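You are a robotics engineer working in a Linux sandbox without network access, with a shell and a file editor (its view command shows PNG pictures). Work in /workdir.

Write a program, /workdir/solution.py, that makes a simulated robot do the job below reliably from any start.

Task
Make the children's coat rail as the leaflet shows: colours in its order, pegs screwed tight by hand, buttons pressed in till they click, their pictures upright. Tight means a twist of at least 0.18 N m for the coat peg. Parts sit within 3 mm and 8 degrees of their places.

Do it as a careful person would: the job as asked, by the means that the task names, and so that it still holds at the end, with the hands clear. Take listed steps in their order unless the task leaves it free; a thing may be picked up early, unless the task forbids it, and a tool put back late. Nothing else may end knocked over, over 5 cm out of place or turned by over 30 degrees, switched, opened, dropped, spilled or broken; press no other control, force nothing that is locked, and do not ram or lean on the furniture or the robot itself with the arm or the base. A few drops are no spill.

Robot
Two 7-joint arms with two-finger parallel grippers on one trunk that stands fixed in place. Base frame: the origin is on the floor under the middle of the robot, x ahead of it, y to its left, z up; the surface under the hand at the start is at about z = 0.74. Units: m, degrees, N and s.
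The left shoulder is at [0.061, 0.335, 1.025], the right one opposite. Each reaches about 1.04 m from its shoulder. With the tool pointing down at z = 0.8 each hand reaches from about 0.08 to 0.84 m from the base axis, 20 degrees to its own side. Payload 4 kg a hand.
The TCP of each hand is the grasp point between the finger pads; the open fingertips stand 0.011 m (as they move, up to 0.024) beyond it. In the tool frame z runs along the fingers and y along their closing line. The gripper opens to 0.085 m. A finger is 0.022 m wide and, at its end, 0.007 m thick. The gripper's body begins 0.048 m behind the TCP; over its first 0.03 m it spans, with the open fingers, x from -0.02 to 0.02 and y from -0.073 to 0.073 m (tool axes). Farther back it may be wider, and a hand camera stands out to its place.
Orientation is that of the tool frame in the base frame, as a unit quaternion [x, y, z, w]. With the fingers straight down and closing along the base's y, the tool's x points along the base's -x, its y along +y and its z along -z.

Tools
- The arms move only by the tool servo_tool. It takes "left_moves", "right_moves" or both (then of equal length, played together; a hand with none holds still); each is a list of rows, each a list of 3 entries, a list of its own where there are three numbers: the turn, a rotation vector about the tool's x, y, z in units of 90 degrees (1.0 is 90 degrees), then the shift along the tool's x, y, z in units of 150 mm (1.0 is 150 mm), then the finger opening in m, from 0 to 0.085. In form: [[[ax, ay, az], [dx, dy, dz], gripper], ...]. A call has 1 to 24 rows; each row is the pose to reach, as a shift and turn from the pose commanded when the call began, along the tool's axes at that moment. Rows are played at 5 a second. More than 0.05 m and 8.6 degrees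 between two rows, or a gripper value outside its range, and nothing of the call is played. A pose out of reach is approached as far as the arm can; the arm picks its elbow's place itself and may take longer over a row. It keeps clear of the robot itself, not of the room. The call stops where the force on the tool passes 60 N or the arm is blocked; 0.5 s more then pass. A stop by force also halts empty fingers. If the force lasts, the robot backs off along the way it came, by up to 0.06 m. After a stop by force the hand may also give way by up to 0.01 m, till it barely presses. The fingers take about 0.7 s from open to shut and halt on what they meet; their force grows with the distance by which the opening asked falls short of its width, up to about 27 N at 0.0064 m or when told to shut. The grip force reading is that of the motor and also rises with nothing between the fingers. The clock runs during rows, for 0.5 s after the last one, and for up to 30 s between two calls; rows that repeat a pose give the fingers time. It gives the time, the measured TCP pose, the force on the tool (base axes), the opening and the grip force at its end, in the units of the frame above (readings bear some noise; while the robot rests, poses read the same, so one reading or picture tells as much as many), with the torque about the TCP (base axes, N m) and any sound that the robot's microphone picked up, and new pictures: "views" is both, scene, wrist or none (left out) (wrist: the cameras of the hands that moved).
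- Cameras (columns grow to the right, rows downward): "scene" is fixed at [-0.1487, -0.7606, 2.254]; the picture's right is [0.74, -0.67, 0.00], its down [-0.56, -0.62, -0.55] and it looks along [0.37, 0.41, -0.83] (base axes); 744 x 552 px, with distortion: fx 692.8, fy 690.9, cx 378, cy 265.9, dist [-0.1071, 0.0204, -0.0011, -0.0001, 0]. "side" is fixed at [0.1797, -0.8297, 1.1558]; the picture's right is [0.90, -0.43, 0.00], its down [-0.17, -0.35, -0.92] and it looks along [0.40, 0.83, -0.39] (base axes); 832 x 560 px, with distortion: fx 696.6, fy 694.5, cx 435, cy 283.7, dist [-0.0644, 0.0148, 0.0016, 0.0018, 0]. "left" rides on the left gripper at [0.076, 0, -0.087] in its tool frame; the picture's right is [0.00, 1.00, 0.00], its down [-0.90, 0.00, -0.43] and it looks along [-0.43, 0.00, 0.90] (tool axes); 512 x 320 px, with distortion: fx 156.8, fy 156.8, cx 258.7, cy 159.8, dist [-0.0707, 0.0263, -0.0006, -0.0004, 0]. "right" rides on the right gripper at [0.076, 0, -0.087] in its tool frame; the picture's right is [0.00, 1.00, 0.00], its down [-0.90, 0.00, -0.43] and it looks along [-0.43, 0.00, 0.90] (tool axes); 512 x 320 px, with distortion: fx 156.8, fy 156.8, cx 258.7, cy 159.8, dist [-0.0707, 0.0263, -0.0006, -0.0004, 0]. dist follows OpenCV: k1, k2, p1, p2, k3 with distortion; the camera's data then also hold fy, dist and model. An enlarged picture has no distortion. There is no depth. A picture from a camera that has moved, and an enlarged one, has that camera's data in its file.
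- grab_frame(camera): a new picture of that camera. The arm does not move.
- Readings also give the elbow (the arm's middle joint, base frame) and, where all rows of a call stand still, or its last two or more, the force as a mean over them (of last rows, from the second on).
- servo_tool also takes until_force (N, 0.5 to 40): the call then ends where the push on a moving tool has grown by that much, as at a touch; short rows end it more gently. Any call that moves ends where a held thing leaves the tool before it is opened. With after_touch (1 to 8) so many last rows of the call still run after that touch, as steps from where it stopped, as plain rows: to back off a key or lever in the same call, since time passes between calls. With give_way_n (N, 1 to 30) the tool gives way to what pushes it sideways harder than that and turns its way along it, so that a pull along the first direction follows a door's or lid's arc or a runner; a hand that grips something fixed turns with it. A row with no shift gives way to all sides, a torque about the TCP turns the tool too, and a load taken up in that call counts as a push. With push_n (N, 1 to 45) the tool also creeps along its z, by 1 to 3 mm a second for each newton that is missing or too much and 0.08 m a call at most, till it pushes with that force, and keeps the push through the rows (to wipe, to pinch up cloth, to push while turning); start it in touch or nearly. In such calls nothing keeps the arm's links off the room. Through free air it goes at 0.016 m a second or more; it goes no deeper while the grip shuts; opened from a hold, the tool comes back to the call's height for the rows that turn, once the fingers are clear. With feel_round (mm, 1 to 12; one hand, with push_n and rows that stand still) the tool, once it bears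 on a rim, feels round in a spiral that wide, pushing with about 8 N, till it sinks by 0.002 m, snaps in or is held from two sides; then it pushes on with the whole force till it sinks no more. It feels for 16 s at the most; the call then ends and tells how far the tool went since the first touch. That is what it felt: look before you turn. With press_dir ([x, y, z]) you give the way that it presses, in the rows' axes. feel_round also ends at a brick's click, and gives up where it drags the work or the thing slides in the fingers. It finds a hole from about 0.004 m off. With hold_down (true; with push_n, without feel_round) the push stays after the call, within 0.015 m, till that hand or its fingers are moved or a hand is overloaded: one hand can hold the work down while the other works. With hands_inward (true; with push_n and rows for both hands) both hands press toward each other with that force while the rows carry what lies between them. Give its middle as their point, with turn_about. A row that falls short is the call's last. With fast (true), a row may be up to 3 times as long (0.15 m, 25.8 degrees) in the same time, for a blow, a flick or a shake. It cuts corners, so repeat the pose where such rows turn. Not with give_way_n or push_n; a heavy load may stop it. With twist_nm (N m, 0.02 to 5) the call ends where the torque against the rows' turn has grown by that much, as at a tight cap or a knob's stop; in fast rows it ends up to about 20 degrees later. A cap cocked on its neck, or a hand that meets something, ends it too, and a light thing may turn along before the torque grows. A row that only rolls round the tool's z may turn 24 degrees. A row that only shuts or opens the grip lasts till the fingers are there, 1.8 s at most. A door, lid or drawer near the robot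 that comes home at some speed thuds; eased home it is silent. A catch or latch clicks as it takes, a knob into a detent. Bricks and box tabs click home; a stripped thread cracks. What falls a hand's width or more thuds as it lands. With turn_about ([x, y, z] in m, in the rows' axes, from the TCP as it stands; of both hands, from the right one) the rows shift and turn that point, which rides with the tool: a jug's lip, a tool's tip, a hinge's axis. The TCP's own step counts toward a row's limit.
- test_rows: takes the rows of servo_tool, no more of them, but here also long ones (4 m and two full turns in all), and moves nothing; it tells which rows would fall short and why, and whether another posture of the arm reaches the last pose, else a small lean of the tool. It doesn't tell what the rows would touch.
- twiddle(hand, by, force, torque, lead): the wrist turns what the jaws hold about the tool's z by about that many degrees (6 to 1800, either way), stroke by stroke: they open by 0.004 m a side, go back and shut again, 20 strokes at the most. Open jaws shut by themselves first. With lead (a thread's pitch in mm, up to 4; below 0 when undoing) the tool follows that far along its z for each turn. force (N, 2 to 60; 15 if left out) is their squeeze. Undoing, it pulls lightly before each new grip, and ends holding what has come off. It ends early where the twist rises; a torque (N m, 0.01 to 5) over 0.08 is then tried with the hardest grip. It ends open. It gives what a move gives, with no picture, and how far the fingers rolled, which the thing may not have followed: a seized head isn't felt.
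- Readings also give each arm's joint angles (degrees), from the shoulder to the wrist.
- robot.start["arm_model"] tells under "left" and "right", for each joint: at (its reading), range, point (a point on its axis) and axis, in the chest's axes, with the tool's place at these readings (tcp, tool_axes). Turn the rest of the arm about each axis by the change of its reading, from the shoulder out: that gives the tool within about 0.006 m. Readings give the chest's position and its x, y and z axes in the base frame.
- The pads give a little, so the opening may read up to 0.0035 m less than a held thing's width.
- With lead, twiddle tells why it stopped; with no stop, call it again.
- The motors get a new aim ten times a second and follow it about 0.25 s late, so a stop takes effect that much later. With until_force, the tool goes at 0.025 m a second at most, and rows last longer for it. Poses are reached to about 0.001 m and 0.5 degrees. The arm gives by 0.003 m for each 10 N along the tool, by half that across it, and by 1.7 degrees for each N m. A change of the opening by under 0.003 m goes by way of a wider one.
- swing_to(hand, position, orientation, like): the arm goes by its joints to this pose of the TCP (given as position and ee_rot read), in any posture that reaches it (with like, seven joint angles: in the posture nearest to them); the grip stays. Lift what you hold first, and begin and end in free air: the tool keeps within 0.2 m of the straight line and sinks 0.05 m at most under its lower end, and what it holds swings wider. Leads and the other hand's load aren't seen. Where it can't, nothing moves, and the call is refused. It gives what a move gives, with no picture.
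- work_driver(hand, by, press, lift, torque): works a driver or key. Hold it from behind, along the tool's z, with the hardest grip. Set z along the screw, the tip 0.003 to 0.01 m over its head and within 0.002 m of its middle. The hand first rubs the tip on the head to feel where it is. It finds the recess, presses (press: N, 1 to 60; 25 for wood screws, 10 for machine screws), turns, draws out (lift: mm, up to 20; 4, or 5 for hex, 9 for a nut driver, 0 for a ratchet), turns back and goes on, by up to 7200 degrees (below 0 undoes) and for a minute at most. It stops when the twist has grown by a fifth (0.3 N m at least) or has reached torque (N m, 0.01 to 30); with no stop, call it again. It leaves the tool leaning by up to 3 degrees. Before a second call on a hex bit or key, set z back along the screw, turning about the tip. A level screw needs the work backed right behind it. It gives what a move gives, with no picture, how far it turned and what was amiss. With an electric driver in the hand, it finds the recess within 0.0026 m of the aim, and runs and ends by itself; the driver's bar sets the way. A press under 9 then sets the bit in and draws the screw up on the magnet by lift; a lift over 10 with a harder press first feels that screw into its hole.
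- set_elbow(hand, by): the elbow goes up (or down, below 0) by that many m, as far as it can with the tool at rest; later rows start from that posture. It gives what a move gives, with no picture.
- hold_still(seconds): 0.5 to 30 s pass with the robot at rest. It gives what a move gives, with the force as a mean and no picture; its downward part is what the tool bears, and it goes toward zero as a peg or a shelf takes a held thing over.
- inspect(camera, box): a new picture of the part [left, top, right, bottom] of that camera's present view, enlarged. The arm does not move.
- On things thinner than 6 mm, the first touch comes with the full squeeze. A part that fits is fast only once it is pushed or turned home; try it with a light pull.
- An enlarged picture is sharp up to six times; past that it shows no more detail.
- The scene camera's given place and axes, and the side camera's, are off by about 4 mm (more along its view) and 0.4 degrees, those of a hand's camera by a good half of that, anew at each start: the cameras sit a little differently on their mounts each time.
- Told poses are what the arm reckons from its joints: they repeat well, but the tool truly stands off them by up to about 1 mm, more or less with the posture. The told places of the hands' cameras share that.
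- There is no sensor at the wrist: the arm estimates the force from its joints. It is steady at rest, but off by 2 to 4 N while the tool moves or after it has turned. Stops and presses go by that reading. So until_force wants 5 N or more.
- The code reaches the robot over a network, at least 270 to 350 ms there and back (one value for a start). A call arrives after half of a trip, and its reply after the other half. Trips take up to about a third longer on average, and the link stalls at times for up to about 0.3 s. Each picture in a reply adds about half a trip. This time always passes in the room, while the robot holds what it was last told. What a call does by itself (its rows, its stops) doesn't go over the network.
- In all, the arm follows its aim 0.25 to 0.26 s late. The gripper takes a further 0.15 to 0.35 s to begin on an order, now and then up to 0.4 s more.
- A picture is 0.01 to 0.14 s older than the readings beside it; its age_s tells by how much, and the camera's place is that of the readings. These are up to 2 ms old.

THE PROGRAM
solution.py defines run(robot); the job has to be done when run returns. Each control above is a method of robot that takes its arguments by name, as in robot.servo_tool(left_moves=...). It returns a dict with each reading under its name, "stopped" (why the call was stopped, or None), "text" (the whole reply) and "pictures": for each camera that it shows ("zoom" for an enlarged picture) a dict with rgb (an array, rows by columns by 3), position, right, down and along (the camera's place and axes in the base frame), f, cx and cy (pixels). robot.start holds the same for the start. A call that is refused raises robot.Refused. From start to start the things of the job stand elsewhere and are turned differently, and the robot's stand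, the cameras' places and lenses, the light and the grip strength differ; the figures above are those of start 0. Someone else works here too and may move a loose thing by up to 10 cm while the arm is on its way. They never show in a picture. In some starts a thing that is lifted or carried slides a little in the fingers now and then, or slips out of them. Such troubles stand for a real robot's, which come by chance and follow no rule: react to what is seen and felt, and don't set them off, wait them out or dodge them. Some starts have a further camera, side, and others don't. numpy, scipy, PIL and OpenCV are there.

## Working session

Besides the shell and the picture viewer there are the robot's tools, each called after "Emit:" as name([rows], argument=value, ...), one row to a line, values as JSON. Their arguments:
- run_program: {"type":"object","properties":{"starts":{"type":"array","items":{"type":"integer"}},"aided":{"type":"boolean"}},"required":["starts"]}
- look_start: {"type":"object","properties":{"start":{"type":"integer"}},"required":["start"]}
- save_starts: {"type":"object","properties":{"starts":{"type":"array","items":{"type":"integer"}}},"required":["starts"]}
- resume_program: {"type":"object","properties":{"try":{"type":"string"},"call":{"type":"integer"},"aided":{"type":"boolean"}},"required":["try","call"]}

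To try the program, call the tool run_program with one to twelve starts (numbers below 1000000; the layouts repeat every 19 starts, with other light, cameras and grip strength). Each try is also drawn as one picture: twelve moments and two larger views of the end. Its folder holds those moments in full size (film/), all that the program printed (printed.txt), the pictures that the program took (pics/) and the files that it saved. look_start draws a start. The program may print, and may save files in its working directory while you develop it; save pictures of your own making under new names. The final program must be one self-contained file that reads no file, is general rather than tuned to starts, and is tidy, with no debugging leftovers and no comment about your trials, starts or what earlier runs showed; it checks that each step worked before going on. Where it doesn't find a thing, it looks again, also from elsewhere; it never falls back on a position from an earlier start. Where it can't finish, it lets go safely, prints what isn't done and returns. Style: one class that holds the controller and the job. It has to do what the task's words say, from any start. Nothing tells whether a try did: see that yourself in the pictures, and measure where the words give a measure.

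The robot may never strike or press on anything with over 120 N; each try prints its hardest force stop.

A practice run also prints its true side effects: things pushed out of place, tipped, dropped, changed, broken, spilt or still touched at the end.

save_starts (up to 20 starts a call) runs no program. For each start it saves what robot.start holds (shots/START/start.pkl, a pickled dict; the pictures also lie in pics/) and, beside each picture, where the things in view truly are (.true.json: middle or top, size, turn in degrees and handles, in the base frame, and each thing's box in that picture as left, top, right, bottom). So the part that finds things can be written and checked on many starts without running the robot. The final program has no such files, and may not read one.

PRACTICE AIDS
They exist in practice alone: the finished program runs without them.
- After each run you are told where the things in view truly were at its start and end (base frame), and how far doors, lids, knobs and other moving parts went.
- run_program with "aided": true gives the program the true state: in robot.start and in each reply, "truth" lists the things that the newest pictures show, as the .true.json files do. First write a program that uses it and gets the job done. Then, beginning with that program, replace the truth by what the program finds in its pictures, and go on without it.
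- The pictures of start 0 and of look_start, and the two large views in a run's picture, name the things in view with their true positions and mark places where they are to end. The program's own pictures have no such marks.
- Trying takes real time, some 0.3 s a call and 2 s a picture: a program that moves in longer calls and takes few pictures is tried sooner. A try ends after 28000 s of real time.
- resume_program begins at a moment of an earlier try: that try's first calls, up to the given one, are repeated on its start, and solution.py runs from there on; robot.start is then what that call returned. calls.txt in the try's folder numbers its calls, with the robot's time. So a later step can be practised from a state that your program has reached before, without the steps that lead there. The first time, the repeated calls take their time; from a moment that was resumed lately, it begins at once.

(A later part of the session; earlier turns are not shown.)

```bash
cd /workdir; cp job.py dev/job_v10.py; sed -n 1,520p job.py
```

```text
"""Builds the children's coat rail: the buttons, then the collars, then the pegs.

Everything is found with the hands' cameras, by fitting the parts' known shapes to the edges in
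enlarged pictures. A part that lies tilted, or out of reach of the hand that can fit it, is first
set down on a free spot and taken anew; a collar that lies upside down is turned over from hand to
hand. Poses are 4 x 4 matrices in the base frame; a part's z is its axis, and a button's x points
to the top of its picture.
"""
from functools import lru_cache
from itertools import product
from types import SimpleNamespace as Record

import cv2
import numpy as np
from numpy.linalg import inv, norm
from scipy.optimize import least_squares
from scipy.spatial.transform import Rotation

MM = 0.001
AHEAD, LEFT, UP = np.eye(3)
LEVEL = np.array([1.0, 1.0, 0.0])
DOWN = np.diag([-1.0, 1.0, -1.0])
SIDES = {'right': -1, 'left': 1}

# Heights of the surfaces; each arm is zeroed to them by a touch on the board.
TABLE = 0.74
MAT = TABLE + 0.010
BOARD = MAT + 0.016
CRUISE = MAT + 0.070            # what travels stays above a standing peg
HEADROOM = TABLE + 0.57         # the shelf overhangs the space behind the board
BOARD_HALF = (0.056, 0.225)
SLOTS = 0.088 * np.arange(2, -3, -1)        # along the board, from left to right
SOCKET_ROW, STUD_ROW = 0.0285, -0.024       # across the board
LEAFLET_LEAN = 33

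# The arm
WRIST, REACH = 0.31, 0.712      # from the TCP to the wrist; from the shoulder to the wrist at most
JOINT_LIMITS = np.radians([[-170, -120, -170, 22, -170, 10, -168], [170, 120, 170, 141, 170, 113, 168]])
REST, REST_JOINTS = np.array([0.32, 0.39, TABLE + 0.24]), [0, 20, 0, 115, 0, 45, 135]
CAMERA = np.array([[0, -0.9027, -0.4303, 0.0757],       # a hand's camera in the tool frame
                   [1, 0, 0, 0], [0, -0.4303, 0.9027, -0.0874], [0, 0, 0, 1]])
# How much wider than the part the fingers open, and how far they may reach into the margins round other things
ROOMY, SNUG = Record(gap=0.014, leeway=0), Record(gap=0.006, leeway=0.002)
LOOK, POISE = 0.11, 0.03        # distances from a grasp at which the part is looked at
STEEPEST = 70                   # the greatest lean of the tool
TIGHT, STILL_TIGHT, THREAD = 0.25, 0.2, 1.25

# Boxes of the hand camera's picture that the fingers leave free
HALVES = ([0, 20, 272, 190], [240, 20, 512, 190])
MIDDLE = [122, 20, 394, 190]
# With the cameras balanced so that the board looks like WOOD: each paint's range of hues and least saturation
WOOD = np.array([156, 120, 81])
PAINTS = {'red': (345, 372, 0.33), 'yellow': (39, 62, 0.45), 'green': (85, 165, 0.16),
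          'blue': (195, 242, 0.27), 'purple': (250, 305, 0.19)}
# The buttons' pictures, upright, as polygons in mm; all but the boat as their right half
HALF_PICTURES = [
    [(0, -10.3), (8.7, 0), (9.7, 2.5), (9.2, 5.6), (7, 7.9), (4.3, 8.5), (1.8, 7.7), (0, 6)],
    [(0, 9.4), (4, 8.6), (7.2, 6.3), (9.3, 3), (10, -0.5), (2.5, -0.5), (2.5, -10), (0, -10)],
    [(0, 11.9), (6.6, 1.8), (3, 1.8), (9, -6.6), (1.9, -6.6), (1.9, -11.3), (0, -11.3)],
    [(0, 11.3), (10.8, 0.6), (7.2, 0.6), (7.2, -9.6), (2, -9.6), (2, -2.4), (0, -2.4)]]
BOAT = [[(-10, -4), (10, -4), (6, -9.6), (-6, -9.6)], [(0.6, -2.5), (8.4, -2.5), (0.6, 11.4)],
        [(-0.6, -2.5), (-7.2, -2.5), (-0.6, 7.2)]]
PICTURES = [[half, [(-x, y) for x, y in half]] for half in HALF_PICTURES] + [BOAT]
EDGE_ON = 0.34                  # a face that is foreshortened to less than this cannot be read


def turned_shape(profile, rings, hole=0, **more):
    """A solid of revolution from (radius, height) pairs in mm; `rings` are its sharp rims."""
    profile = np.array(profile, float) * MM
    half = profile[-1, 1] / 2
    return Record(profile=profile - [0, half], rings=rings, hole=hole * MM, half=half,
                  radius=profile[:, 0].max(), **more)


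# hold: the height of the grasp above the part's middle; depth: how far the fingertips pass it;
# base: the height of the fitted part's foot; entry: the way from its first touch to there;
# proud: how much of that way may be left before it is pressed or screwed home.
SHAPES = {
    'button': turned_shape([(15, 0), (16, 1), (16, 17), (15, 18)], [0, 1, 2, 3], hold=0.005, depth=0.004,
                           row=SOCKET_ROW, base=BOARD - 0.006, entry=0.006, proud=0.0035),
    'collar': turned_shape([(22, 0), (22, 6), (20.6, 8.4)], [0, 2], 4.2, hold=0.0003, depth=0.003,
                           row=STUD_ROW, base=BOARD, entry=0.015, proud=0.002),
    'peg': turned_shape([(12, 0), (12, 1.5), (9.7, 13.7), (9.5, 34.2), (15, 42.2), (15, 53.1), (13.6, 56.7), (8.6, 59)],
                        [0, 6], hold=0.018, depth=0.006,
                        row=STUD_ROW, base=BOARD + 0.008, entry=0.007, proud=0.0062),
    'dowel': turned_shape([(3.2, 0), (3.2, 10)], [1]),
    'stud': turned_shape([(3.9, 0), (3.9, 6), (3.1, 7)], [2]),
    'socket': turned_shape([(16.8, 0), (16.8, 0.01)], [1])}
UPTURNED = turned_shape([(20.6, 0), (22, 2.4), (22, 8.4)], [0, 2], 4.2)        # a collar, its underside up
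STEPS = ('button', 'collar', 'peg')


# ---------------------------------------------------------------- geometry

def unit(vector):
    return vector / np.maximum(norm(vector, axis=-1, keepdims=True), 1e-12)


def angle(a, b):
    return np.degrees(np.arccos(np.clip(a @ b, -1, 1)))


def wrap(degrees):
    return (degrees + 180) % 360 - 180


def bearing(vector):
    return np.degrees(np.arctan2(vector[1], vector[0]))


def turn(axis, degrees):
    return cv2.Rodrigues(np.radians(degrees) * np.asarray(axis, float))[0]


def rotvec(rotation):
    return Rotation.from_matrix(rotation).as_rotvec()


def swing(a, b):
    """The least rotation that takes the direction a to b."""
    return turn(unit(np.cross(a, b)), angle(a, b))


def pose_of(position, rotation=np.eye(3)):
    pose = np.eye(4)
    pose[:3, :3], pose[:3, 3] = rotation, position
    return pose


def stood(centre, axis, toward=AHEAD):
    """The pose with its z along `axis` and its x as near to `toward` as may be."""
    y = unit(np.cross(axis, toward if abs(axis @ toward) < 0.9 else UP if abs(axis[2]) < 0.9 else LEFT))
    return pose_of(centre, np.column_stack([np.cross(y, axis), y, axis]))


def pointing_down(position, yaw, lean=0):
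    """A tool pose; at yaw 0 its camera is on the robot's side, and `lean` points the fingers ahead."""
    return pose_of(position, turn(LEFT, -lean) @ turn(UP, yaw) @ DOWN)


def pointing_across(position, side, yaw):
    """A pose in which the hand of this side faces the other one, its fingertips at `position`."""
    return pose_of(position + 0.02 * side * LEFT, turn(AHEAD, -90 * side) @ turn(UP, yaw * side) @ DOWN)


def yaw_of(tool):
    return bearing(swing(tool[:3, 2], -UP) @ -tool[:3, 0])


def shifted(pose, by):
    return pose_of(pose[:3, 3] + by, pose[:3, :3])


def backed(tool, by):
    return shifted(tool, -by * tool[:3, 2])


def apply(pose, points):
    return np.asarray(points) @ pose[:3, :3].T + pose[:3, 3]


def apart(a, b):
    """The distance and the angle between two poses."""
    return norm(a[:3, 3] - b[:3, 3]), np.degrees(norm(rotvec(a[:3, :3].T @ b[:3, :3])))


def tilted_axes(tilts, count):
    return [turn(UP, 360 * i / count) @ turn(LEFT, tilt) @ UP for tilt in tilts for i in range(count)]


def path(start, goal, step=0.035, long_way=False):
    """Poses a row apart on the straight way; the roll may go the long way round."""
    yaw = yaw_of(start)
    roll = wrap(yaw_of(goal) - yaw)
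    roll -= 360 * np.sign(roll) * long_way
    count = max(norm(goal[:3, 3] - start[:3, 3]) / step, abs(roll) / 7.3 + angle(start[:3, 2], goal[:3, 2]) / 5.2)
    poses = []
    for t in np.linspace(0, 1, int(count) + 2)[1:]:
        blend = (1 - t) * start + t * goal
        poses.append(pose_of(blend[:3, 3], swing(-UP, unit(blend[:3, 2])) @ turn(UP, yaw + t * roll) @ DOWN))
    return poses


def circle(radius, height, step):
    """Points and tangents of a circle about z."""
    phi = np.linspace(0, 2 * np.pi, max(16, int(2 * np.pi * radius / step)), endpoint=False)
    cos, sin = np.cos(phi), np.sin(phi)
    return np.c_[radius * cos, radius * sin, height + 0 * phi], np.c_[-sin, cos, 0 * phi]


def skin(shape):
    return np.vstack([circle(radius, height, 0.008)[0] for radius, height in shape.profile])


def rest_height(shape, axis):
    """How high the middle of a shape with this axis stands over its lowest point."""
    return (shape.profile @ [np.hypot(*axis[:2]), -axis[2]]).max()


# ---------------------------------------------------------------- the room that things take

def fingertip(width):
    """How far the fingertips stand beyond the TCP at this opening."""
    return np.sqrt(0.0571 ** 2 - (width / 2 - 0.0049) ** 2) - 0.0325


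def by_its_ends(grip):
    return abs(grip[1, 2]) > 0.9


def span(part, grip):
    """How far apart the pads are when they hold a part with this grip."""
    shape = SHAPES[part.kind]
    return 2 * (shape.half if by_its_ends(grip) else shape.radius)


@lru_cache
def hull(width):
    """Points that fill the fingers, the gripper's body and its camera, in the tool frame."""
    tip, y = fingertip(width), width / 2
    boxes = [(0.008, (-0.011, 0.011), (y, y + 0.007), (tip, tip)),
             (0.009, (-0.012, 0.012), (y, y + 0.013), (tip - 0.033, tip - 0.007)),
             (0.012, (-0.018, 0.018), (y, y + 0.033), (tip - 0.052, tip - 0.042)),
             (0.024, (-0.02, 0.02), (0.01, 0.07), (-0.09, -0.05)),
             (0.024, (-0.053, 0.04), (0.012, 0.036), (-0.13, -0.085)),
             (0.024, (0.063, 0.098), (0.008, 0.024), (-0.125, -0.084)),
             (0.04, (-0.038, 0.078), (0.015, 0.046), (-0.18, -0.14))]
    half = np.array([point for step, *spans in boxes for point in product(
        *(np.linspace(low, high, int(np.ceil((high - low) / step)) + 1) for low, high in spans))])
    return np.vstack([half, half * [1, -1, 1]])


def block(frame, xs, ys, zs):
    """An obstacle: the box between these bounds in `frame`."""
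    low, high = np.transpose([xs, ys, zs])
    return Record(pose=frame @ pose_of((low + high) / 2), half=(high - low) / 2, round=False)


def drum(pose, shape, margin=0.003):
    """An obstacle: the cylinder round a shape."""
    return Record(pose=pose, half=np.array([shape.radius, shape.radius, shape.half]) + margin, round=True)


def clearance(points, obstacles):
    """The least distance from the points to the obstacles, up to 0.1 m; below zero inside one."""
    least, middle = 0.1, points.mean(0)
    spread = norm(points - middle, axis=1).max()
    for thing in obstacles:
        if norm(thing.pose[:3, 3] - middle) - norm(thing.half) - spread < least:
            local = (points - thing.pose[:3, 3]) @ thing.pose[:3, :3]
            if thing.round:
                local[:, :2] = np.hypot(local[:, :1], local[:, 1:2]) * [1, 0]
            over = np.abs(local) - thing.half
            least = min(least, (norm(np.maximum(over, 0), axis=1) + np.minimum(over.max(1), 0)).min())
    return least


def crowding(points, things):
    """A cost for coming near to things."""
    return 150 * max(0, 0.015 - clearance(points, things))


def arm_state(arm, joints):
    """The tool's pose, the Jacobian and the joints' places at these joint angles."""
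    moved, points, axes = np.eye(4), [], []
    for point, axis, change in zip(arm.points, arm.axes, np.degrees(joints) - arm.at):
        points.append(apply(moved, point))
        axes.append(moved[:3, :3] @ axis)
        rotation = turn(axis, change)
        moved = moved @ pose_of(point - rotation @ point, rotation)
    tool, points, axes = moved @ arm.tool, np.array(points), np.array(axes)
    return tool, np.vstack([np.cross(axes, tool[:3, 3] - points).T, axes.T]), points


def rehearse(arm, joints, poses, room):
    """The joint angles after these poses; None if a joint nears its stop or a link the room.
    An arm that is near to either already may move, so long as it comes no nearer."""
    def links(tool, points):
        return np.vstack([np.linspace(points[3], points[5], 5), np.linspace(points[5], apply(tool, -0.12 * UP), 3)])

    low, high = np.minimum(JOINT_LIMITS[0], joints - 0.05), np.maximum(JOINT_LIMITS[1], joints + 0.05)
    tool, _, points = arm_state(arm, joints)
    start, swept = links(tool, points), []
    for goal in poses:
        for _ in range(2):
            tool, jacobian, points = arm_state(arm, joints)
            error = np.r_[goal[:3, 3] - tool[:3, 3], cv2.Rodrigues(goal[:3, :3] @ tool[:3, :3].T)[0].ravel()]
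            joints = joints + jacobian.T @ np.linalg.solve(jacobian @ jacobian.T + 1e-6 * np.eye(6), error)
        if (joints < low).any() or (joints > high).any() or norm(error) > 0.03:
            return None
        swept.append(links(tool, points))
    swept = np.vstack(swept)
    clear = all(clearance(swept, [thing]) > min(0.06, clearance(start, [thing]) - 0.003) for thing in room)
    return joints if clear else None


# ---------------------------------------------------------------- pictures

def make_view(picture, gains):
    """An enlarged picture with its camera and the maps that the searches work on."""
    rgb = picture['rgb']
    view = Record(eye=np.array(picture['position'], float), f=picture['f'],
                  axes=np.array([picture['right'], picture['down'], picture['along']], float),
                  centre=np.array([picture['cx'], picture['cy']]), size=np.array(rgb.shape[1::-1]),
                  tint=np.median(rgb[::4, ::4], axis=(0, 1)))
    smooth = cv2.GaussianBlur(np.float32(rgb * gains), (0, 0), 0.7)
    view.tone = np.log(smooth + 14) @ np.float32([[0.25, 1, 0.45], [0.35, -1, 0.45], [0.1, 0, -0.9]])
    hue, saturation, value = cv2.split(cv2.cvtColor((smooth + 0.1) / 255, cv2.COLOR_RGB2HSV))
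    view.wood = np.uint8((hue > 12) & (hue < 45) & (saturation > 0.28))
    view.bare = np.uint8(saturation < 0.28)
    view.colours = {colour: np.uint8(((hue - low) % 360 < high - low) & (saturation > np.maximum(least, 0.05 / value)))
                    for colour, (low, high, least) in PAINTS.items()}
    # Edge directions, as doubled angles, at about a millimetre a pixel
    view.coarse = min(1.0, norm(cast(view, view.size / 2, MAT) - view.eye) / (view.f * MM))
    small = cv2.resize(view.tone, None, fx=view.coarse, fy=view.coarse, interpolation=cv2.INTER_AREA)
    dx, dy = cv2.Sobel(small, cv2.CV_32F, 1, 0) / 4, cv2.Sobel(small, cv2.CV_32F, 0, 1) / 4
    xx, yy, xy = (dx * dx).sum(2), (dy * dy).sum(2), (dx * dy).sum(2)
    view.grain = cv2.GaussianBlur(np.dstack([xx - yy, 2 * xy]) / (xx + yy + 0.06 ** 2)[..., None], (0, 0), 0.8)
    return view


def corrected(view, fix):
    """The view with its camera shifted by fix[:3] and turned by fix[3:], in the camera's axes."""
    return Record(**{**vars(view), 'eye': view.eye + fix[:3] @ view.axes,
                     'axes': cv2.Rodrigues(fix[3:])[0] @ view.axes})


def project(view, points):
    local = (points - view.eye) @ view.axes.T
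    return local[..., :2] / np.maximum(local[..., 2:], MM) * view.f + view.centre


def cast(view, pixel, height):
    """The point at this height that a pixel shows."""
    ray = np.r_[(pixel - view.centre) / view.f, 1] @ view.axes
    return view.eye + ray * (height - view.eye[2]) / min(ray[2], -0.1)


def inside(view, pixels, margin=2):
    return ((pixels > margin) & (pixels < view.size - 1 - margin)).all(-1)


def sample(image, pixels, border=cv2.BORDER_REPLICATE):
    return cv2.remap(image, pixels.astype(np.float32), None, cv2.INTER_LINEAR, borderMode=border)


def across(view, points, tangents):
    """The picture's directions across a curve."""
    along = unit(project(view, points + 1e-4 * tangents) - project(view, points))
    return along[:, ::-1] * [-1, 1]


def outline(shape, pose, eye, step=0.0015):
    """Points and tangents of the edges of a shape that are seen from `eye`."""
    eye, profile = apply(inv(pose), eye), shape.profile
    out, phi = np.hypot(*eye[:2]), np.arctan2(eye[1], eye[0])
    # The radius that each band of the profile has when it is drawn out to the height of the eye
    flare = profile[:-1, 0] + np.diff(profile[:, 0]) * (eye[2] - profile[:-1, 1]) / np.diff(profile[:, 1])
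    curves = [circle(shape.hole, np.sign(eye[2]) * shape.half, step)] if shape.hole else []
    for i, (radius, height) in enumerate(profile):
        points, tangents = circle(radius, height, step)
        if i in shape.rings:
            curves.append((points, tangents))
        elif 0 < i < len(flare):
            facing = points[:, :2] @ eye[:2] / radius
            rim = (facing > flare[i - 1]) != (facing > flare[i])
            curves.append((points[rim], tangents[rim]))
        if i < len(flare) and abs(flare[i]) < out and profile[i + 1, 1] - height > 0.002:
            for side in phi + np.arccos(flare[i] / out) * np.array([1, -1]):
                low, high = profile[i:i + 2] @ [[np.cos(side), np.sin(side), 0], [0, 0, 1]]
                points = np.linspace(low, high, int(norm(high - low) / step) + 3)[1:-1]
                curves.append((points, 0 * points + unit(high - low)))
    points, tangents = map(np.vstack, zip(*curves))
    sight = points[:, None] + unit(eye - points)[:, None] * np.geomspace(0.0004, 0.07, 22)[:, None]
    wall = np.interp(sight[..., 2], profile[:, 1], profile[:, 0], left=0, right=0)
    seen = (np.hypot(sight[..., 0], sight[..., 1]) > wall - 0.00005).all(1)
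    return apply(pose, points[seen]), tangents[seen] @ pose[:3, :3].T


def sweep(view, points, tangents, reach, step):
    """The best score, with its level shift, of laying a curve along the picture's edges."""
    steps = np.arange(-reach, reach + step / 2, step)
    shifts = np.dstack([*np.meshgrid(steps, steps), np.zeros((len(steps),) * 2)]).reshape(-1, 3)
    local = np.float32((points - view.eye) @ view.axes.T) + np.float32(shifts @ view.axes.T)[:, None]
    pixels = local[..., :2] / local[..., 2:] * np.float32(view.f * view.coarse)
    grain = sample(view.grain, pixels + np.float32((view.centre + 0.5) * view.coarse - 0.5), cv2.BORDER_CONSTANT)
    x, y = across(view, points, tangents).T
    scores = grain.reshape(len(shifts), -1) @ np.float32(np.c_[x * x - y * y, 2 * x * y]).ravel()
    return scores.max() / len(points), shifts[scores.argmax()]


def slide(view, shape, pose, reach, step=0.0012):
    score, shift = sweep(view, *outline(shape, pose, view.eye, 0.003), reach, step)
    return score, shifted(pose, shift)


def nearest_edges(view, pixels, normals, reach):
    """The offset of the nearest edge along each normal, in pixels, and how clear it is (0 to 1)."""
    steps = np.arange(-np.ceil(reach) - 2, np.ceil(reach) + 2.5)
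    lines = pixels[:, None] + steps[:, None] * normals[:, None]
    sideways = normals[:, None, ::-1] * [1, -1]
    tone = sum(sample(view.tone, lines + k * sideways) for k in range(-2, 3)) / 5
    slope, steps = norm(tone[:, 2:] - tone[:, :-2], axis=2), steps[2:-2]
    before, here, after = slope[:, :-2], slope[:, 1:-1], slope[:, 2:]
    merit = ((here >= before) & (here > after)) * np.minimum(here, 0.25 + 0.1 * here) * np.exp(-(steps / reach) ** 2)
    best = np.arange(len(pixels)), merit.argmax(1)
    a, b, c = before[best], here[best], after[best]
    offsets = steps[best[1]] + np.clip(0.5 * (a - c) / np.minimum(a - 2 * b + c, -1e-6), -0.5, 0.5)
    return offsets, np.clip((b - 0.015) / 0.06, 0, 1) * (merit[best] > 0) * inside(view, pixels)


def fit(view, shape, pose, rise=0.005, tilt=(0.4, 0.4), reaches=(3, 2, 1.3, 0.8, 0.6, 0.5)):
    """Draws a shape's outline onto the picture's edges; `rise` and `tilt` say how far its height
    and its tilts about x and y are in doubt. Gives the share of the outline that lies on an edge, and the pose."""
    first, prior = pose, 1 / np.array([0.01, 0.01, rise, *tilt]) ** 2
    for reach in MM * np.array(reaches):
        points, tangents = outline(shape, pose, view.eye)
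        pixels, normals = project(view, points), across(view, points, tangents)
        scale = view.f / ((pose[:3, 3] - view.eye) @ view.axes[2])
        offsets, clear = nearest_edges(view, pixels, normals, max(reach * scale, 1.5))
        motions = [*np.eye(3), *(np.cross(pose[:3, k], points - pose[:3, 3]) for k in (0, 1))]
        jacobian = np.array([((project(view, points + 1e-5 * motion) - pixels) * normals).sum(1)
                             for motion in motions]) / 1e-5 / scale
        pull = np.r_[first[:3, 3] - pose[:3, 3], np.cross(pose[:3, 2], first[:3, 2]) @ pose[:3, :2]]
        change = np.zeros(5)
        for _ in range(4):
            weights = clear / (1 + ((offsets / scale - change @ jacobian) / (0.35 * reach)) ** 2) / (0.4 * MM) ** 2
            change = np.linalg.solve((jacobian * weights) @ jacobian.T + np.diag(prior),
                                     (jacobian * weights) @ offsets / scale + prior * pull)
        pose = pose_of(pose[:3, 3] + change[:3], pose[:3, :3] @ cv2.Rodrigues(np.r_[change[3:], 0])[0])
    return (clear * np.exp(-(offsets / max(0.4 * MM * scale, 1)) ** 2)).mean(), pose


def fit_level(view, shape, pose, rise=1e-6):
    """A fit that keeps the axis, and unless told otherwise the height."""
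    return fit(view, shape, pose, rise, (1e-6, 1e-6), (1.5, 1, 0.7, 0.5, 0.5))


def best_fits(view, guesses, reach, handicap=0.1, **doubts):
    """The fits that come of the likeliest of some (kind, pose) guesses, and of the first just as it
    stands; the best first. A collar is also tried upturned, with a handicap on its score."""
    fits = []
    for shapes, penalty in ((SHAPES, 0), ({'collar': UPTURNED}, handicap)):
        own = [(kind, pose) for kind, pose in guesses if kind in shapes]
        slid = sorted(((*slide(view, shapes[kind], pose, reach), kind) for kind, pose in own), key=lambda s: -s[0])
        found = [(*fit(view, shapes[kind], pose, **doubts), kind) for _, pose, kind in slid[:10]]
        found += [(*fit(view, shapes[kind], pose, reaches=(1, 0.7, 0.5, 0.5), **doubts), kind)
                  for kind, pose in own[:1]]
        fits += [Record(score=score - penalty, pose=pose, kind=kind, shape=shapes[kind]) for score, pose, kind in found]
    return sorted(fits, key=lambda one: -one.score)


def lies_flat(pose):
    return abs(pose[2, 2]) > np.cos(np.radians(7))


def read_face(view, pose):
    """A button's pose, set right by the face that the camera sees, and how certain that is (0 to 1).
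    A face that shows no picture is the blank back, but the more aslant it is seen the less this tells."""
    facing = unit(view.eye - pose[:3, 3]) @ pose[:3, 2]
    if abs(facing) < EDGE_ON:
        return pose, 0
    face = stood(pose[:3, 3], np.sign(facing) * pose[:3, 2], pose[:3, 0])
    radii, phi = np.arange(1, 14.1, 0.5)[:, None], np.radians(np.arange(360))
    top, left = radii * np.cos(phi), radii * np.sin(phi)
    disc = np.dstack([top * MM, left * MM, 0 * top + SHAPES['button'].half])
    tone = sample(view.tone, project(view, apply(face, disc)))

    def spectrum(rings):
        rings = (rings - rings.mean(1, keepdims=True)) * np.sqrt(radii)
        return np.fft.rfft(rings / (norm(rings) + 1e-9))

    ink = norm(tone - np.median(tone[-3:], axis=(0, 1)), axis=2)
    matches = []
    for polygons in PICTURES:
        drawing = np.zeros((300, 300), np.float32)
        for polygon in polygons:
            cv2.fillPoly(drawing, [np.int32(np.round(np.array(polygon) * 10 + 150))], 1)
        drawn = sample(cv2.GaussianBlur(drawing, (0, 0), 3), np.dstack([-left, top]) * 10 + 150)
        matches.append(np.fft.irfft((spectrum(ink) * spectrum(drawn).conj()).sum(0)))
    match = np.max(matches, axis=0)
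    if match.max() > 0.5:
        return face @ pose_of(0, turn(UP, match.argmax())), 1
    return face @ pose_of(0, turn(AHEAD, 180)), abs(facing)


def patches(view, mask, height, least, most):
    """The middles, at this height, of the mask's patches with an area in a range (mm²)."""
    mask = cv2.morphologyEx(mask, cv2.MORPH_OPEN, np.ones((3, 3), np.uint8))
    for contour in cv2.findContours(mask, cv2.RETR_LIST, cv2.CHAIN_APPROX_SIMPLE)[0]:
        moments = cv2.moments(cv2.convexHull(contour))
        if moments['m00'] > 8 and cv2.contourArea(contour, True) < 0:
            point = cast(view, np.array([moments['m10'], moments['m01']]) / moments['m00'], height)
            if least < moments['m00'] * ((point - view.eye) @ view.axes[2] / view.f / MM) ** 2 < most:
                yield point


class CoatRail:
    """Drives the two arms and builds the rail. A step that goes wrong raises RuntimeError."""

    def __init__(self, robot):
        self.robot = robot
        self.state = dict(robot.start)
        self.arms = {hand: self.make_arm(hand) for hand in SIDES}
        self.hand = 'right'         # the one at work; the other rests
        self.held = None            # the part in it
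        self.heard = ''
        self.board = pose_of([0.55, 0, 0])      # the board's middle, on the floor; a guess until it is seen
        self.layout = None          # mat, table and leaflet, measured in the board's frame
        self.order = None           # the colours from left to right
        self.parts = []
        self.fitted = set()         # (kind, slot)
        self.flaws = []             # what is amiss with parts that cannot be taken out again
        self.failed_grasps = []

    # ------------------------------------------------------------ the job

    def build(self):
        try:
            self.get_ready()
```

```bash
cd /workdir; sed -n 520,1050p job.py
```

```text
            self.get_ready()
            for kind in STEPS:
                for slot in [*range(len(SLOTS))] * 2:
                    self.persist(kind, slot)
                if any((kind, slot) not in self.fitted for slot in range(len(SLOTS))):
                    break
        except RuntimeError as trouble:
            print('Stopped:', trouble)
        self.finish()

    def get_ready(self):
        self.straighten()
        self.find_board()
        for hand in SIDES:
            self.calibrate(hand)
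        self.measure_layout()
        self.read_leaflet()
        self.search(self.all_found)

    def persist(self, kind, slot):
        for _ in range(6):
            if (kind, slot) in self.fitted:
                return
            try:
                self.mount(kind, slot)
            except RuntimeError as trouble:
                print(f'{self.order[slot]} place, {kind}: {trouble}')
                self.recover()

    def mount(self, kind, slot):
        """Brings a part to its seat, by way of a free spot as often as it takes, and fits it."""
        seat = self.seat(kind, slot)
        part = self.choose(kind, slot)
        for other in self.loose_near(seat, 0.05, part):
            self.clear_away(other)
        for _ in range(5):
            self.take(part, seat)
            if part.upturned and self.lies_straight(part, part.grip):
                self.turn_over()
            plan = self.plan_put(self.hand, part, part.grip, seat)
            if plan and plan.final and not part.upturned:
                flaw = self.insert(seat, plan.tool)
                self.flaws += [f'{kind} {slot + 1} ({flaw})'] if flaw else []
                self.fitted.add((kind, slot))
                part.loose = False
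                return
            self.set_down()
        raise RuntimeError('found no hold from which it can be fitted')

    def clear_away(self, part):
        self.take(part, None)
        self.set_down()

    def recover(self):
        """Frees the hand after a failed step, and looks for whatever it has lost."""
        lost = None if self.gripping() else self.held
        try:
            if self.held and not lost:
                self.set_down()
            else:
                self.let_go()
            if lost:
                above = self.tool()[:3, 3] * LEVEL + (TABLE + 0.21) * UP
                self.travel(pointing_down(above, 30 * SIDES[self.hand], 15), 0.085)
                for box in HALVES:
                    self.scan(self.picture(box), thorough=lost.kind == 'peg')
        except RuntimeError as trouble:
            print('While recovering:', trouble)
            if self.held:
                self.lower(0.2)
                self.let_go()

    def finish(self):
        try:
            self.recover()
            self.rest()
        except RuntimeError as trouble:
            print('The hand could not withdraw:', trouble)
        undone = [f'{kind} {slot + 1}' for kind in STEPS for slot in range(len(SLOTS))
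                  if (kind, slot) not in self.fitted] + self.flaws
        print('Not done (counted from the left): ' + ', '.join(undone) if undone else 'The rail is finished.')

    def seat(self, kind, slot):
        shape = SHAPES[kind]
        return self.board @ pose_of([shape.row, SLOTS[slot], shape.base + shape.half])

    # ------------------------------------------------------------ taking, fitting and setting down

    def take(self, part, seat):
        """Goes to a part, measures it twice on the way in, grasps it and lifts it."""
        for attempt in range(6):
            self.study(part)
            self.raise_elbow()
            plan = self.plan_pick(part, seat, ROOMY) or (attempt > 1 and self.plan_pick(part, seat, SNUG))
            if not plan:
                part.sure = False
                if attempt % 2:
                    self.make_way(part, seat)
                continue
            self.failed_grasps.append(plan)
            if self.close_in(part, plan):
                break
            self.failed_grasps.pop()
        else:
            raise RuntimeError('found no way to grasp it')
        self.close_on(part, part.pose, part.pose @ inv(plan.grip))
        self.failed_grasps.pop()
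        self.move(shifted(self.tool(), 0.025 * UP), 0.008)
        self.measure_grip()

    def close_on(self, part, pose, tool):
        """Goes the last stretch to this tool pose, and shuts the fingers on the part at `pose`."""
        self.approach(backed(tool, POISE - 0.004), tool, step=0.004)
        if apart(self.tool(), tool)[0] > 0.003:
            raise RuntimeError('the fingers met something')
        self.set_fingers(0)
        part.grip = inv(self.tool()) @ pose
        part.grip[1, 3] = 0
        self.held = part
        self.forget(part)
        if not self.gripping():
            raise RuntimeError('the fingers did not close on it')

    def close_in(self, part, plan):
        """Brings the open fingers over the part; False if it doesn't lie as the plan took it to."""
        planned = plan.tool @ plan.grip

        def as_planned(tool, tolerance):
            distance, degrees = apart(part.pose, planned)
            room = self.room_to_grasp(span(part, plan.grip), tool, plan.manner, self.obstacles(part))
            return distance < 0.01 and degrees < tolerance and room > -0.0005

        self.use(plan.hand)
        self.travel(backed(plan.tool, LOOK), span(part, plan.grip) + plan.manner.gap)
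        self.scan(self.picture(MIDDLE), near=part.pose[:3, 3])
        self.measure(part)
        # From afar a tilt is less sure than a place, so the hand keeps its planned lean until it is near.
        tool = shifted(plan.tool, (part.pose - planned)[:3, 3] * LEVEL)
        if not as_planned(tool, 18):
            return False
        self.move(backed(tool, POISE))
        self.measure(part)
        return as_planned(part.pose @ inv(plan.grip), 8)

    def make_way(self, part, seat):
        """With no grasp to be had, moves a neighbour aside, or else starts from fresh postures."""
        for other in self.loose_near(part.pose, 0.11, part) if seat is not None else []:
            if self.plan_pick(other, None, ROOMY):
                return self.clear_away(other)
        self.rest()
        self.straighten()

    def turn_over(self):
        """Passes the held collar to the other hand, which takes it from its other side."""
        part, giver = self.held, self.hand
        taker, = set(SIDES) - {giver}
        shape = SHAPES[part.kind]
        meeting = apply(self.board, [-0.1, 0, TABLE + 0.18])
        self.rest()
        self.swing_to_rest()
        self.travel(pointing_across(meeting, SIDES[giver], 125))
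        self.measure_grip()
        if not self.lies_straight(part, part.grip):
            raise RuntimeError('it does not lie right in the fingers')
        pose = self.tool() @ part.grip @ pose_of(0, turn(AHEAD, 180))
        facing = pointing_across(meeting, SIDES[taker], 215)
        tool = pose_of(pose[:3, 3], swing(facing[:3, 2], -pose[:3, 2]) @ facing[:3, :3])
        tool = backed(tool, fingertip(2 * shape.radius) - shape.half - 0.0005)      # the pads span the whole rim
        keeper, leaver, grip = giver, taker, part.grip
        self.hand, self.held = taker, None
        try:
            self.swing_to_rest()
            self.travel(backed(tool, 1.5 * POISE), 2 * shape.radius + ROOMY.gap)
            self.close_on(part, pose, tool)
            keeper, leaver, grip = taker, giver, part.grip
        finally:
            self.hand, self.held = leaver, None
            self.set_fingers(2 * shape.radius + ROOMY.gap)
            self.move(backed(self.tool(), 1.5 * POISE))
            self.rest()
            self.hand, self.held, part.grip = keeper, part, grip
        self.raise_elbow()
        self.travel(pointing_down(meeting, 45 * SIDES[taker]))
        self.measure_grip()

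    def insert(self, seat, tool):
        """Puts the held part into its seat, makes it fast and checks it; gives any flaw that has to stay."""
        part = self.held
        for attempt in range(3):
            self.travel(self.viewpoint(part, tool))
            seat = self.measure_seat(part.kind, seat)
            tool = self.line_up(part, seat, tool)
            if self.enter(part, tool, feel=attempt > 0):
                break
        else:
            raise RuntimeError('it does not go in')
        tight = part.kind != 'peg' or self.screw()
        around = self.tool()
        self.let_go()
        flaw = self.check_seated(part, seat) if tight else 'it does not come tight'
        if flaw and 'snap' not in self.heard and (part.kind != 'peg' or self.unscrew(part, around)):
            raise RuntimeError(flaw)
        if part.kind == 'button' and 'snap' not in self.heard:
            self.press(seat)
            return self.check_seated(part, seat) if 'snap' in self.heard else 'it does not click'
        return flaw

    def line_up(self, part, seat, tool):
        """Brings the part down to just over its seat, and gives the tool pose that puts it in."""
        entry = SHAPES[part.kind].entry
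        for attempt in range(4):
            self.measure_grip()
            if part.upturned or not self.lies_straight(part, part.grip):
                raise RuntimeError('it does not lie right in the fingers')
            if part.kind != 'button':
                seat = stood(seat[:3, 3], UP, (tool @ part.grip)[:3, 0])
            tool = seat @ inv(part.grip)
            high, low = (shifted(tool, (entry + gap) * UP) for gap in (0.014, 0.004))
            distance, degrees = apart(self.tool(), low)
            if attempt == 3 or (distance < 0.0015 and degrees < 1):
                break
            # The last stretch is straight down, so that the joints' friction acts as it will in the seat.
            self.traverse(path(self.tool(), high, 0.015) + path(high, low, 0.004))
        return tool

    def enter(self, part, tool, feel):
        """Lowers the part into its seat; True if it went in. A peg stops at the thread's start,
        and a part that has slid up between the fingers stops where their tips meet the board."""
        shape = SHAPES[part.kind]
        overhang = BOARD - apply(tool, hull(2 * shape.radius))[:, 2].min()
        proud = max(shape.proud, min(overhang + 0.002, shape.entry / 2))
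        self.heard = ''

        def entered(slack=0):
            return 'snap' in self.heard or self.tool()[2, 3] - tool[2, 3] < proud + slack

        self.approach(shifted(tool, (shape.entry + 0.003) * UP), shifted(tool, -0.003 * UP))
        if feel and not entered():
            self.push(10, feel_round=3)
        return entered(0.002 if feel and part.kind == 'peg' else 0)

    def press(self, seat):
        """Presses on a button with the shut fingertips, harder each time, until it clicks."""
        over = pose_of(apply(seat, (SHAPES['button'].half + fingertip(0) + 0.012) * UP), self.tool()[:3, :3])
        self.set_fingers(0)
        self.move(over)
        self.lower(0.018)
        for newtons in (15, 25, 40):
            if 'snap' not in self.heard:
                self.push(newtons)
        self.let_go()
        self.set_fingers(0.05)

    def screw(self):
        """Turns the peg down its stud; True once the twist has risen to tight."""
        rolled = 0
        for _ in range(6):
            torque = TIGHT if rolled < 2200 else STILL_TIGHT
            reply = self.call('twiddle', hand=self.hand, by=900, force=15, torque=torque, lead=THREAD)
            rolled += reply.get('fingers rolled', 0)
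            if 'hold nothing' in (reply['stopped'] or ''):
                raise RuntimeError('the peg has left the fingers')
            if 'rose to the torque' in (reply['stopped'] or ''):
                return True
        return False

    def unscrew(self, part, around):
        """Goes back round a peg that does not sit right and undoes it; True once it is in the hand."""
        self.approach(around, step=0.004)
        self.held = part
        for _ in range(3):
            self.call('twiddle', hand=self.hand, by=-900, force=60, torque=1, lead=-THREAD)
            if self.gripping():
                self.arms[self.hand].opening = 0
                self.forget(part)
                return True
        self.held = None
        self.let_go()
        return False

    def set_down(self):
        """Stands or lays the held part on a free spot that both hands reach."""
        part = self.held
        plan = self.plan_put(self.hand, part, part.grip, None)
        if not plan:
            raise RuntimeError('found no spot to set it down')
        self.travel(shifted(plan.tool, 0.025 * UP))
        self.measure_grip()
        now = self.tool() @ part.grip
        self.lower(now[2, 3] - rest_height(SHAPES[part.kind], now[:3, 2]) - self.ground(now[:3, 3]) + 0.002)
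        self.let_go()

    def let_go(self):
        """Opens the fingers and draws the hand up; a part that was in them is noted where it stays."""
        part, still_held = self.held, self.gripping()
        if part:
            self.held = None
            if still_held or self.state[self.hand + '_gripper_width'] > 2 * SHAPES[part.kind].radius:
                part.pose = self.tool() @ part.grip
                part.sightings, part.sure, part.face_seen = [Record(way=-UP, score=1, pose=part.pose)], True, 0
                self.parts.append(part)
        width = self.state[self.hand + '_gripper_width']
        if self.arms[self.hand].opening == 0 and width > 0.01:
            self.set_fingers(min(0.085, width + 0.010))
        self.rise()

    # ------------------------------------------------------------ planning

    def plan_pick(self, part, seat, manner):
        """The best hand and grasp that are clear of everything and leave a way on."""
        obstacles, things = self.obstacles(part), self.things(part) + self.margins()
        options = sorted(self.grasps(part, seat), key=lambda option: option.cost)
        for first in range(0, len(options), 40):
            batch = [option for option in options[first:first + 40]
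                     if self.room_to_grasp(span(part, option.grip), option.tool, manner, obstacles) > 0]
            for option in batch:
                option.cloud = hull(span(part, option.grip) + manner.gap)
                option.cost += crowding(apply(option.tool, option.cloud), things)
            for option in sorted(batch, key=lambda option: option.cost):
                hand, look = option.hand, backed(option.tool, LOOK)
                way = self.route(hand, self.tool(hand), self.joints(hand), look, option.cloud, self.obstacles())
                joints = way and self.rehearsed(hand, way.joints, path(look, option.tool))
                if joints is not None and self.plan_put(hand, part, option.grip, seat if option.direct else None,
                                                        (option.tool, joints), only_final=option.direct):
                    return Record(hand=hand, tool=option.tool, grip=option.grip, manner=manner)
        return None

    def grasps(self, part, seat):
        """The grasps of a part that are within reach, costed by the handling that they leave to do."""
        for tool, cost in (*self.side_holds(part), *self.end_holds(part)):
            grip = inv(tool) @ part.pose
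            straight = seat is not None and angle(grip[:3, 2], -UP) < 1
            failed = [old.hand for old in self.failed_grasps if norm(old.tool[:3, 3] - tool[:3, 3]) < 0.02
                      for _ in range(1 + 2 * (abs(old.tool[:3, 1] @ tool[:3, 1]) > 0.9))]
            for hand in SIDES:
                if self.stretch(hand, tool) < REACH:
                    effort = cost + self.strain(hand, tool) + 2 * failed.count(hand)
                    yield Record(hand=hand, tool=tool, grip=grip, direct=False, cost=effort + 10)
                    if straight and self.stretch(hand, seat @ inv(grip)) < REACH:
                        effort += self.strain(hand, seat @ inv(grip)) if part.kind == 'button' else 0
                        yield Record(hand=hand, tool=tool, grip=grip, direct=True, cost=effort)

    @staticmethod
    def side_holds(part):
        """Tool poses that close across a part's axis, each with its cost."""
        shape, axis = SHAPES[part.kind], part.pose[:3, 2]
        held_at = apply(part.pose, shape.hold * (-UP if axis[2] < -0.5 else UP))
        level = unit(np.cross(UP, axis)) if abs(axis[2]) < 0.999 else LEFT
        tip = fingertip(2 * shape.radius)
        for spin, pitch in product(range(0, 360, 15), (0, 12, 18, 24, 30, 37, 45, 55, 68, 90, 112, 135)):
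            for sign, at_corner in product((1, -1) if pitch else (1,), (False, True)):
                y = turn(axis, spin) @ level
                z = turn(y, sign * pitch) @ -axis
                lean = angle(z, -UP)
                if lean > 50 or (at_corner and (part.kind != 'collar' or not 0 < pitch < 35)):
                    continue
                rotation = np.column_stack([np.cross(y, z), y, z])
                # A leaning hand takes a thin collar with the lower corners of its pads.
                depth = (shape.depth - 0.004 * np.sin(np.radians(pitch))) / np.cos(np.radians(pitch))
                spot = [-sign * 0.007, 0, tip - depth] if at_corner else [0, 0, tip - shape.depth]
                cost = (lean + pitch) / 30 + 10 * (pitch > STEEPEST) + at_corner
                yield pose_of(held_at - rotation @ spot, rotation), cost

    @staticmethod
    def end_holds(part):
        """Tool poses that take a lying button or peg by its ends: the last resort when its sides are hemmed in."""
        axis, tip = part.pose[:3, 2], fingertip(2 * SHAPES[part.kind].half)
        if part.kind == 'collar' or abs(axis[2]) > 0.6:
            return
        for y, lean, aside, depth in product((axis, -axis), (0, -20, 20), (0, -0.006, 0.006), (0.005, -0.002)):
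            z = turn(y, lean) @ unit(axis * axis[2] - UP)
            rotation = np.column_stack([np.cross(y, z), y, z])
            cost = 20 + abs(lean) / 30 + 100 * (abs(aside) - 2 * depth)
            yield pose_of(part.pose[:3, 3] - rotation @ [aside, 0, tip - depth], rotation), cost

    def plan_put(self, hand, part, grip, seat, start=None, only_final=False):
        """The tool pose that puts a part, held so, into its seat, or failing that on a free spot."""
        shape = SHAPES[part.kind]
        tool, joints = start or (self.tool(hand), self.joints(hand))
        axis = DOWN @ grip[:3, 2]
        lying = angle(axis, UP) > STEEPEST
        rest_axis = unit(axis * LEVEL) if lying else UP
        level = swing(axis, rest_axis) @ DOWN
        rotations = [turn(UP, yaw) @ level for yaw in range(0, 360, 15)]
        groups = []
        if seat is not None and self.lies_straight(part, grip):
            upright = [(seat @ inv(grip))[:3, :3]] if part.kind == 'button' else rotations
            groups.append((True, seat[:3, 3], upright))
        if not only_final:
            groups += [(False, spot + rest_height(shape, rest_axis) * UP, rotations) for spot in self.free_spots(part)]
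        obstacles, things = self.obstacles(part), self.things(part)
        fingers = np.vstack([hull(span(part, grip)), hull(span(part, grip) + 0.010)])
        cloud = np.vstack([hull(span(part, grip)), apply(grip, skin(shape))])
        for final, centre, choices in groups:
            options = []
            for rotation in choices:
                goal = pose_of(centre - rotation @ grip[:3, 3], rotation)
                if part is self.held and not final:
                    # It may have slid up between the fingers, so that their tips reach the table first.
                    goal = shifted(goal, np.clip(TABLE - apply(goal, fingers)[:, 2].min(), 0, 0.01) * UP)
                points = apply(goal, fingers)
                if self.stretch(hand, goal) < REACH and clearance(points, obstacles) > -0.001:
                    # A part laid down points sideways, where a leaning hand gets at it best.
                    cost = self.strain(hand, goal) + crowding(points, things) + 3 * abs(rotation[0] @ grip[:3, 2])
                    options.append((cost + abs(wrap(yaw_of(goal) - yaw_of(tool))) / 200, goal))
            for _, goal in sorted(options, key=lambda option: option[0])[:8]:
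                hover = self.viewpoint(part, goal, cloud) if final else shifted(goal, 0.025 * UP)
                way = self.route(hand, tool, joints, hover, cloud, obstacles)
                if way and self.rehearsed(hand, way.joints, path(hover, goal)) is not None:
                    return Record(tool=goal, final=final)
        return None

    @staticmethod
    def lies_straight(part, grip):
        """Whether the part lies straight enough in the fingers; a peg must also be on the wrist's axis."""
        pitch = angle(grip[:3, 2], -UP)
        return pitch < 3 and abs(grip[0, 3]) < 0.0015 if part.kind == 'peg' else pitch < 7

    def viewpoint(self, part, tool, cloud=None):
        """A clear pose over the seat from which the camera sees it past the held part."""
        cloud = self.cloud() if cloud is None else cloud
        for height in np.arange(0.02, 0.09, 0.01):
            pose = shifted(tool, (SHAPES[part.kind].entry + height) * UP - 0.028 * tool[:3, 0])
            if clearance(apply(pose, cloud), self.obstacles(part)) > 0.004:
                break
        return pose

    def free_spots(self, part):
        """The roomiest few places on the table between the robot and the mat."""
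        front = apply(self.board, self.layout.mat[0][0] * AHEAD)[0]
        others = [other.pose[:3, 3] for other in self.parts if other is not part]
        spots = [np.array([front - x, y, TABLE]) for x in (0.07, 0.12) for y in np.linspace(-0.18, 0.18, 7)]

        def merit(spot):
            room = min([0.13] + [norm((spot - other) * LEVEL) for other in others])
            return room - 0.1 * abs(spot[1]) + 0.1 * spot[0]

        return sorted(spots, key=merit, reverse=True)[:3]

    def route(self, hand, start, joints, goal, cloud, obstacles):
        """Legs up, across and down to a pose that the hand and the arm can follow, or None."""
        height = CRUISE - min((cloud @ pose[2, :3]).min() for pose in (start, goal))
        for lift, long_way in product((0, 0.02, 0.04), (False, True)):
            above = [shifted(pose, max(0, height + lift - pose[2, 3]) * UP) for pose in (start, goal)]
            legs = [path(start, above[0], 0.02), path(*above, long_way=long_way), path(above[1], goal, 0.02)]
            if (all(clearance(apply(pose, cloud), obstacles) > 0.006 for pose in legs[1])
                    and all(clearance(apply(pose, cloud), obstacles) > 0 for pose in legs[2])):
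                end = self.rehearsed(hand, joints, sum(legs, []))
                if end is not None:
                    needed = [above[0][2, 3] > start[2, 3] + MM, True, above[1][2, 3] > goal[2, 3] + MM]
                    return Record(legs=[leg for leg, need in zip(legs, needed) if need], joints=end)
                if long_way:
                    break
        return None

    def rehearsed(self, hand, joints, poses):
        """The joint angles after these poses, if the arm keeps clear of the room and of the resting arm."""
        x, y, z = REST
        other = block(np.diag([1, -SIDES[hand], 1, 1]), (-1, x + 0.11), (y - 0.11, 1), (z - 0.04, 2))
        return rehearse(self.arms[hand], joints, poses, self.room() + [other])

    @staticmethod
    def room_to_grasp(width, tool, manner, obstacles):
        """The clearance of the hand on its way in to a grasp, and as it closes to this width."""
        open_hand = hull(width + manner.gap)
        swept = np.vstack([hull(width)] + [open_hand - back * UP for back in (0, 0.02, 0.05)])
        return clearance(apply(tool, swept), obstacles) + manner.leeway

    def stretch(self, hand, tool):
        """The distance from the shoulder to the wrist once the tool is lifted from this pose."""
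        return norm(backed(tool, WRIST)[:3, 3] + 0.07 * UP - self.arms[hand].points[1])

    def strain(self, hand, tool):
        """A cost for a stretched arm, and for a camera that is not toward the robot's middle."""
        return 15 * max(0, self.stretch(hand, tool) - 0.64) + abs((SIDES[hand] * yaw_of(tool) + 30) % 360 - 80) / 150

    def room(self):
        """What the whole arm keeps clear of: the table, whatever stands beside it, leaflet and shelf."""
        far, board, layout = (-2, 2), self.board, self.layout
        room = [block(board, far, far, (0, TABLE + 0.0007)), block(board, (0.09, 2), far, (HEADROOM + 0.015, 2))]
        if layout:
            room += [block(board, far, (-2, layout.table[0] + 0.01), (0, 2)),
                     block(board, far, (layout.table[1] - 0.01, 2), (0, 2)),
                     block(layout.leaflet, (-0.005, 0.1), np.add(layout.leaflet_ends, [-0.005, 0.005]), (-0.01, 0.35))]
        return room

    def things(self, but=None):
        """The parts, studs and leaflet as obstacles."""
        studs = [drum(self.board @ pose_of([STUD_ROW, y, BOARD + 0.011]), SHAPES['stud']) for y in SLOTS]
        return [drum(part.pose, SHAPES[part.kind]) for part in self.parts if part is not but] + studs + self.room()[2:]

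    def obstacles(self, but=None):
        (x, y), board = BOARD_HALF, self.board
        fixed = [block(board, (-x - 0.002, x + 0.002), (-y, y), (0, BOARD + 0.0007))]
        fixed += [block(board, (-x - 0.014, x + 0.014), (end - 0.026, end + 0.026), (0, BOARD - 0.002))
                  for end in (-y + 0.009, y - 0.009)]
        if self.layout:
            fixed.append(block(board, *(self.layout.mat + [-0.001, 0.001]), (0, MAT + 0.0007)))
        return fixed + self.room()[:2] + self.things(but)

    def margins(self):
        """The strip behind the mat, where other people's things may lie, is best kept out of."""
        return [block(self.board, (self.layout.mat[0][1] + 0.02, 2), (-2, 2), (0, CRUISE))]

    def ground(self, point):
        """The height of the surface under a point."""
        x, y, _ = apply(inv(self.board), point)
        (front, back), (right, left) = self.layout.mat
        if abs(x) < BOARD_HALF[0] and abs(y) < BOARD_HALF[1]:
            return BOARD
        return MAT if front < x < back and right < y < left else TABLE

    def gap_under(self, shape, pose):
        """How far a shape at this pose is off the surface under it."""
        lowest = min(apply(pose, skin(shape)), key=lambda point: point[2])
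        return lowest[2] - self.ground(pose[:3, 3] if lies_flat(pose) else lowest)

    # ------------------------------------------------------------ finding the workplace

    def find_board(self):
        x, y = BOARD_HALF
        rim, along_rim = circle(SHAPES['socket'].radius, 0, 0.003)
        curves = [(rim + [SOCKET_ROW, slot, 0], along_rim) for slot in SLOTS]
        corners = np.array([(-x, -y, 0), (-x, y, 0), (x, y, 0), (x, -y, 0)])
        for a, b in zip(corners, np.roll(corners, 1, 0)):
            curves.append((np.linspace(a, b, 20), np.tile(unit(b - a), (20, 1))))
        points, tangents = map(np.vstack, zip(*curves))
        for ahead, side in product((0.55, 0.45), (0, -0.15, 0.15)):
            self.use('left' if side > 0 else 'right')
            self.travel(pointing_down([ahead, side, TABLE + 0.24], 0, 8), 0.085)
            view = self.picture(MIDDLE)
```

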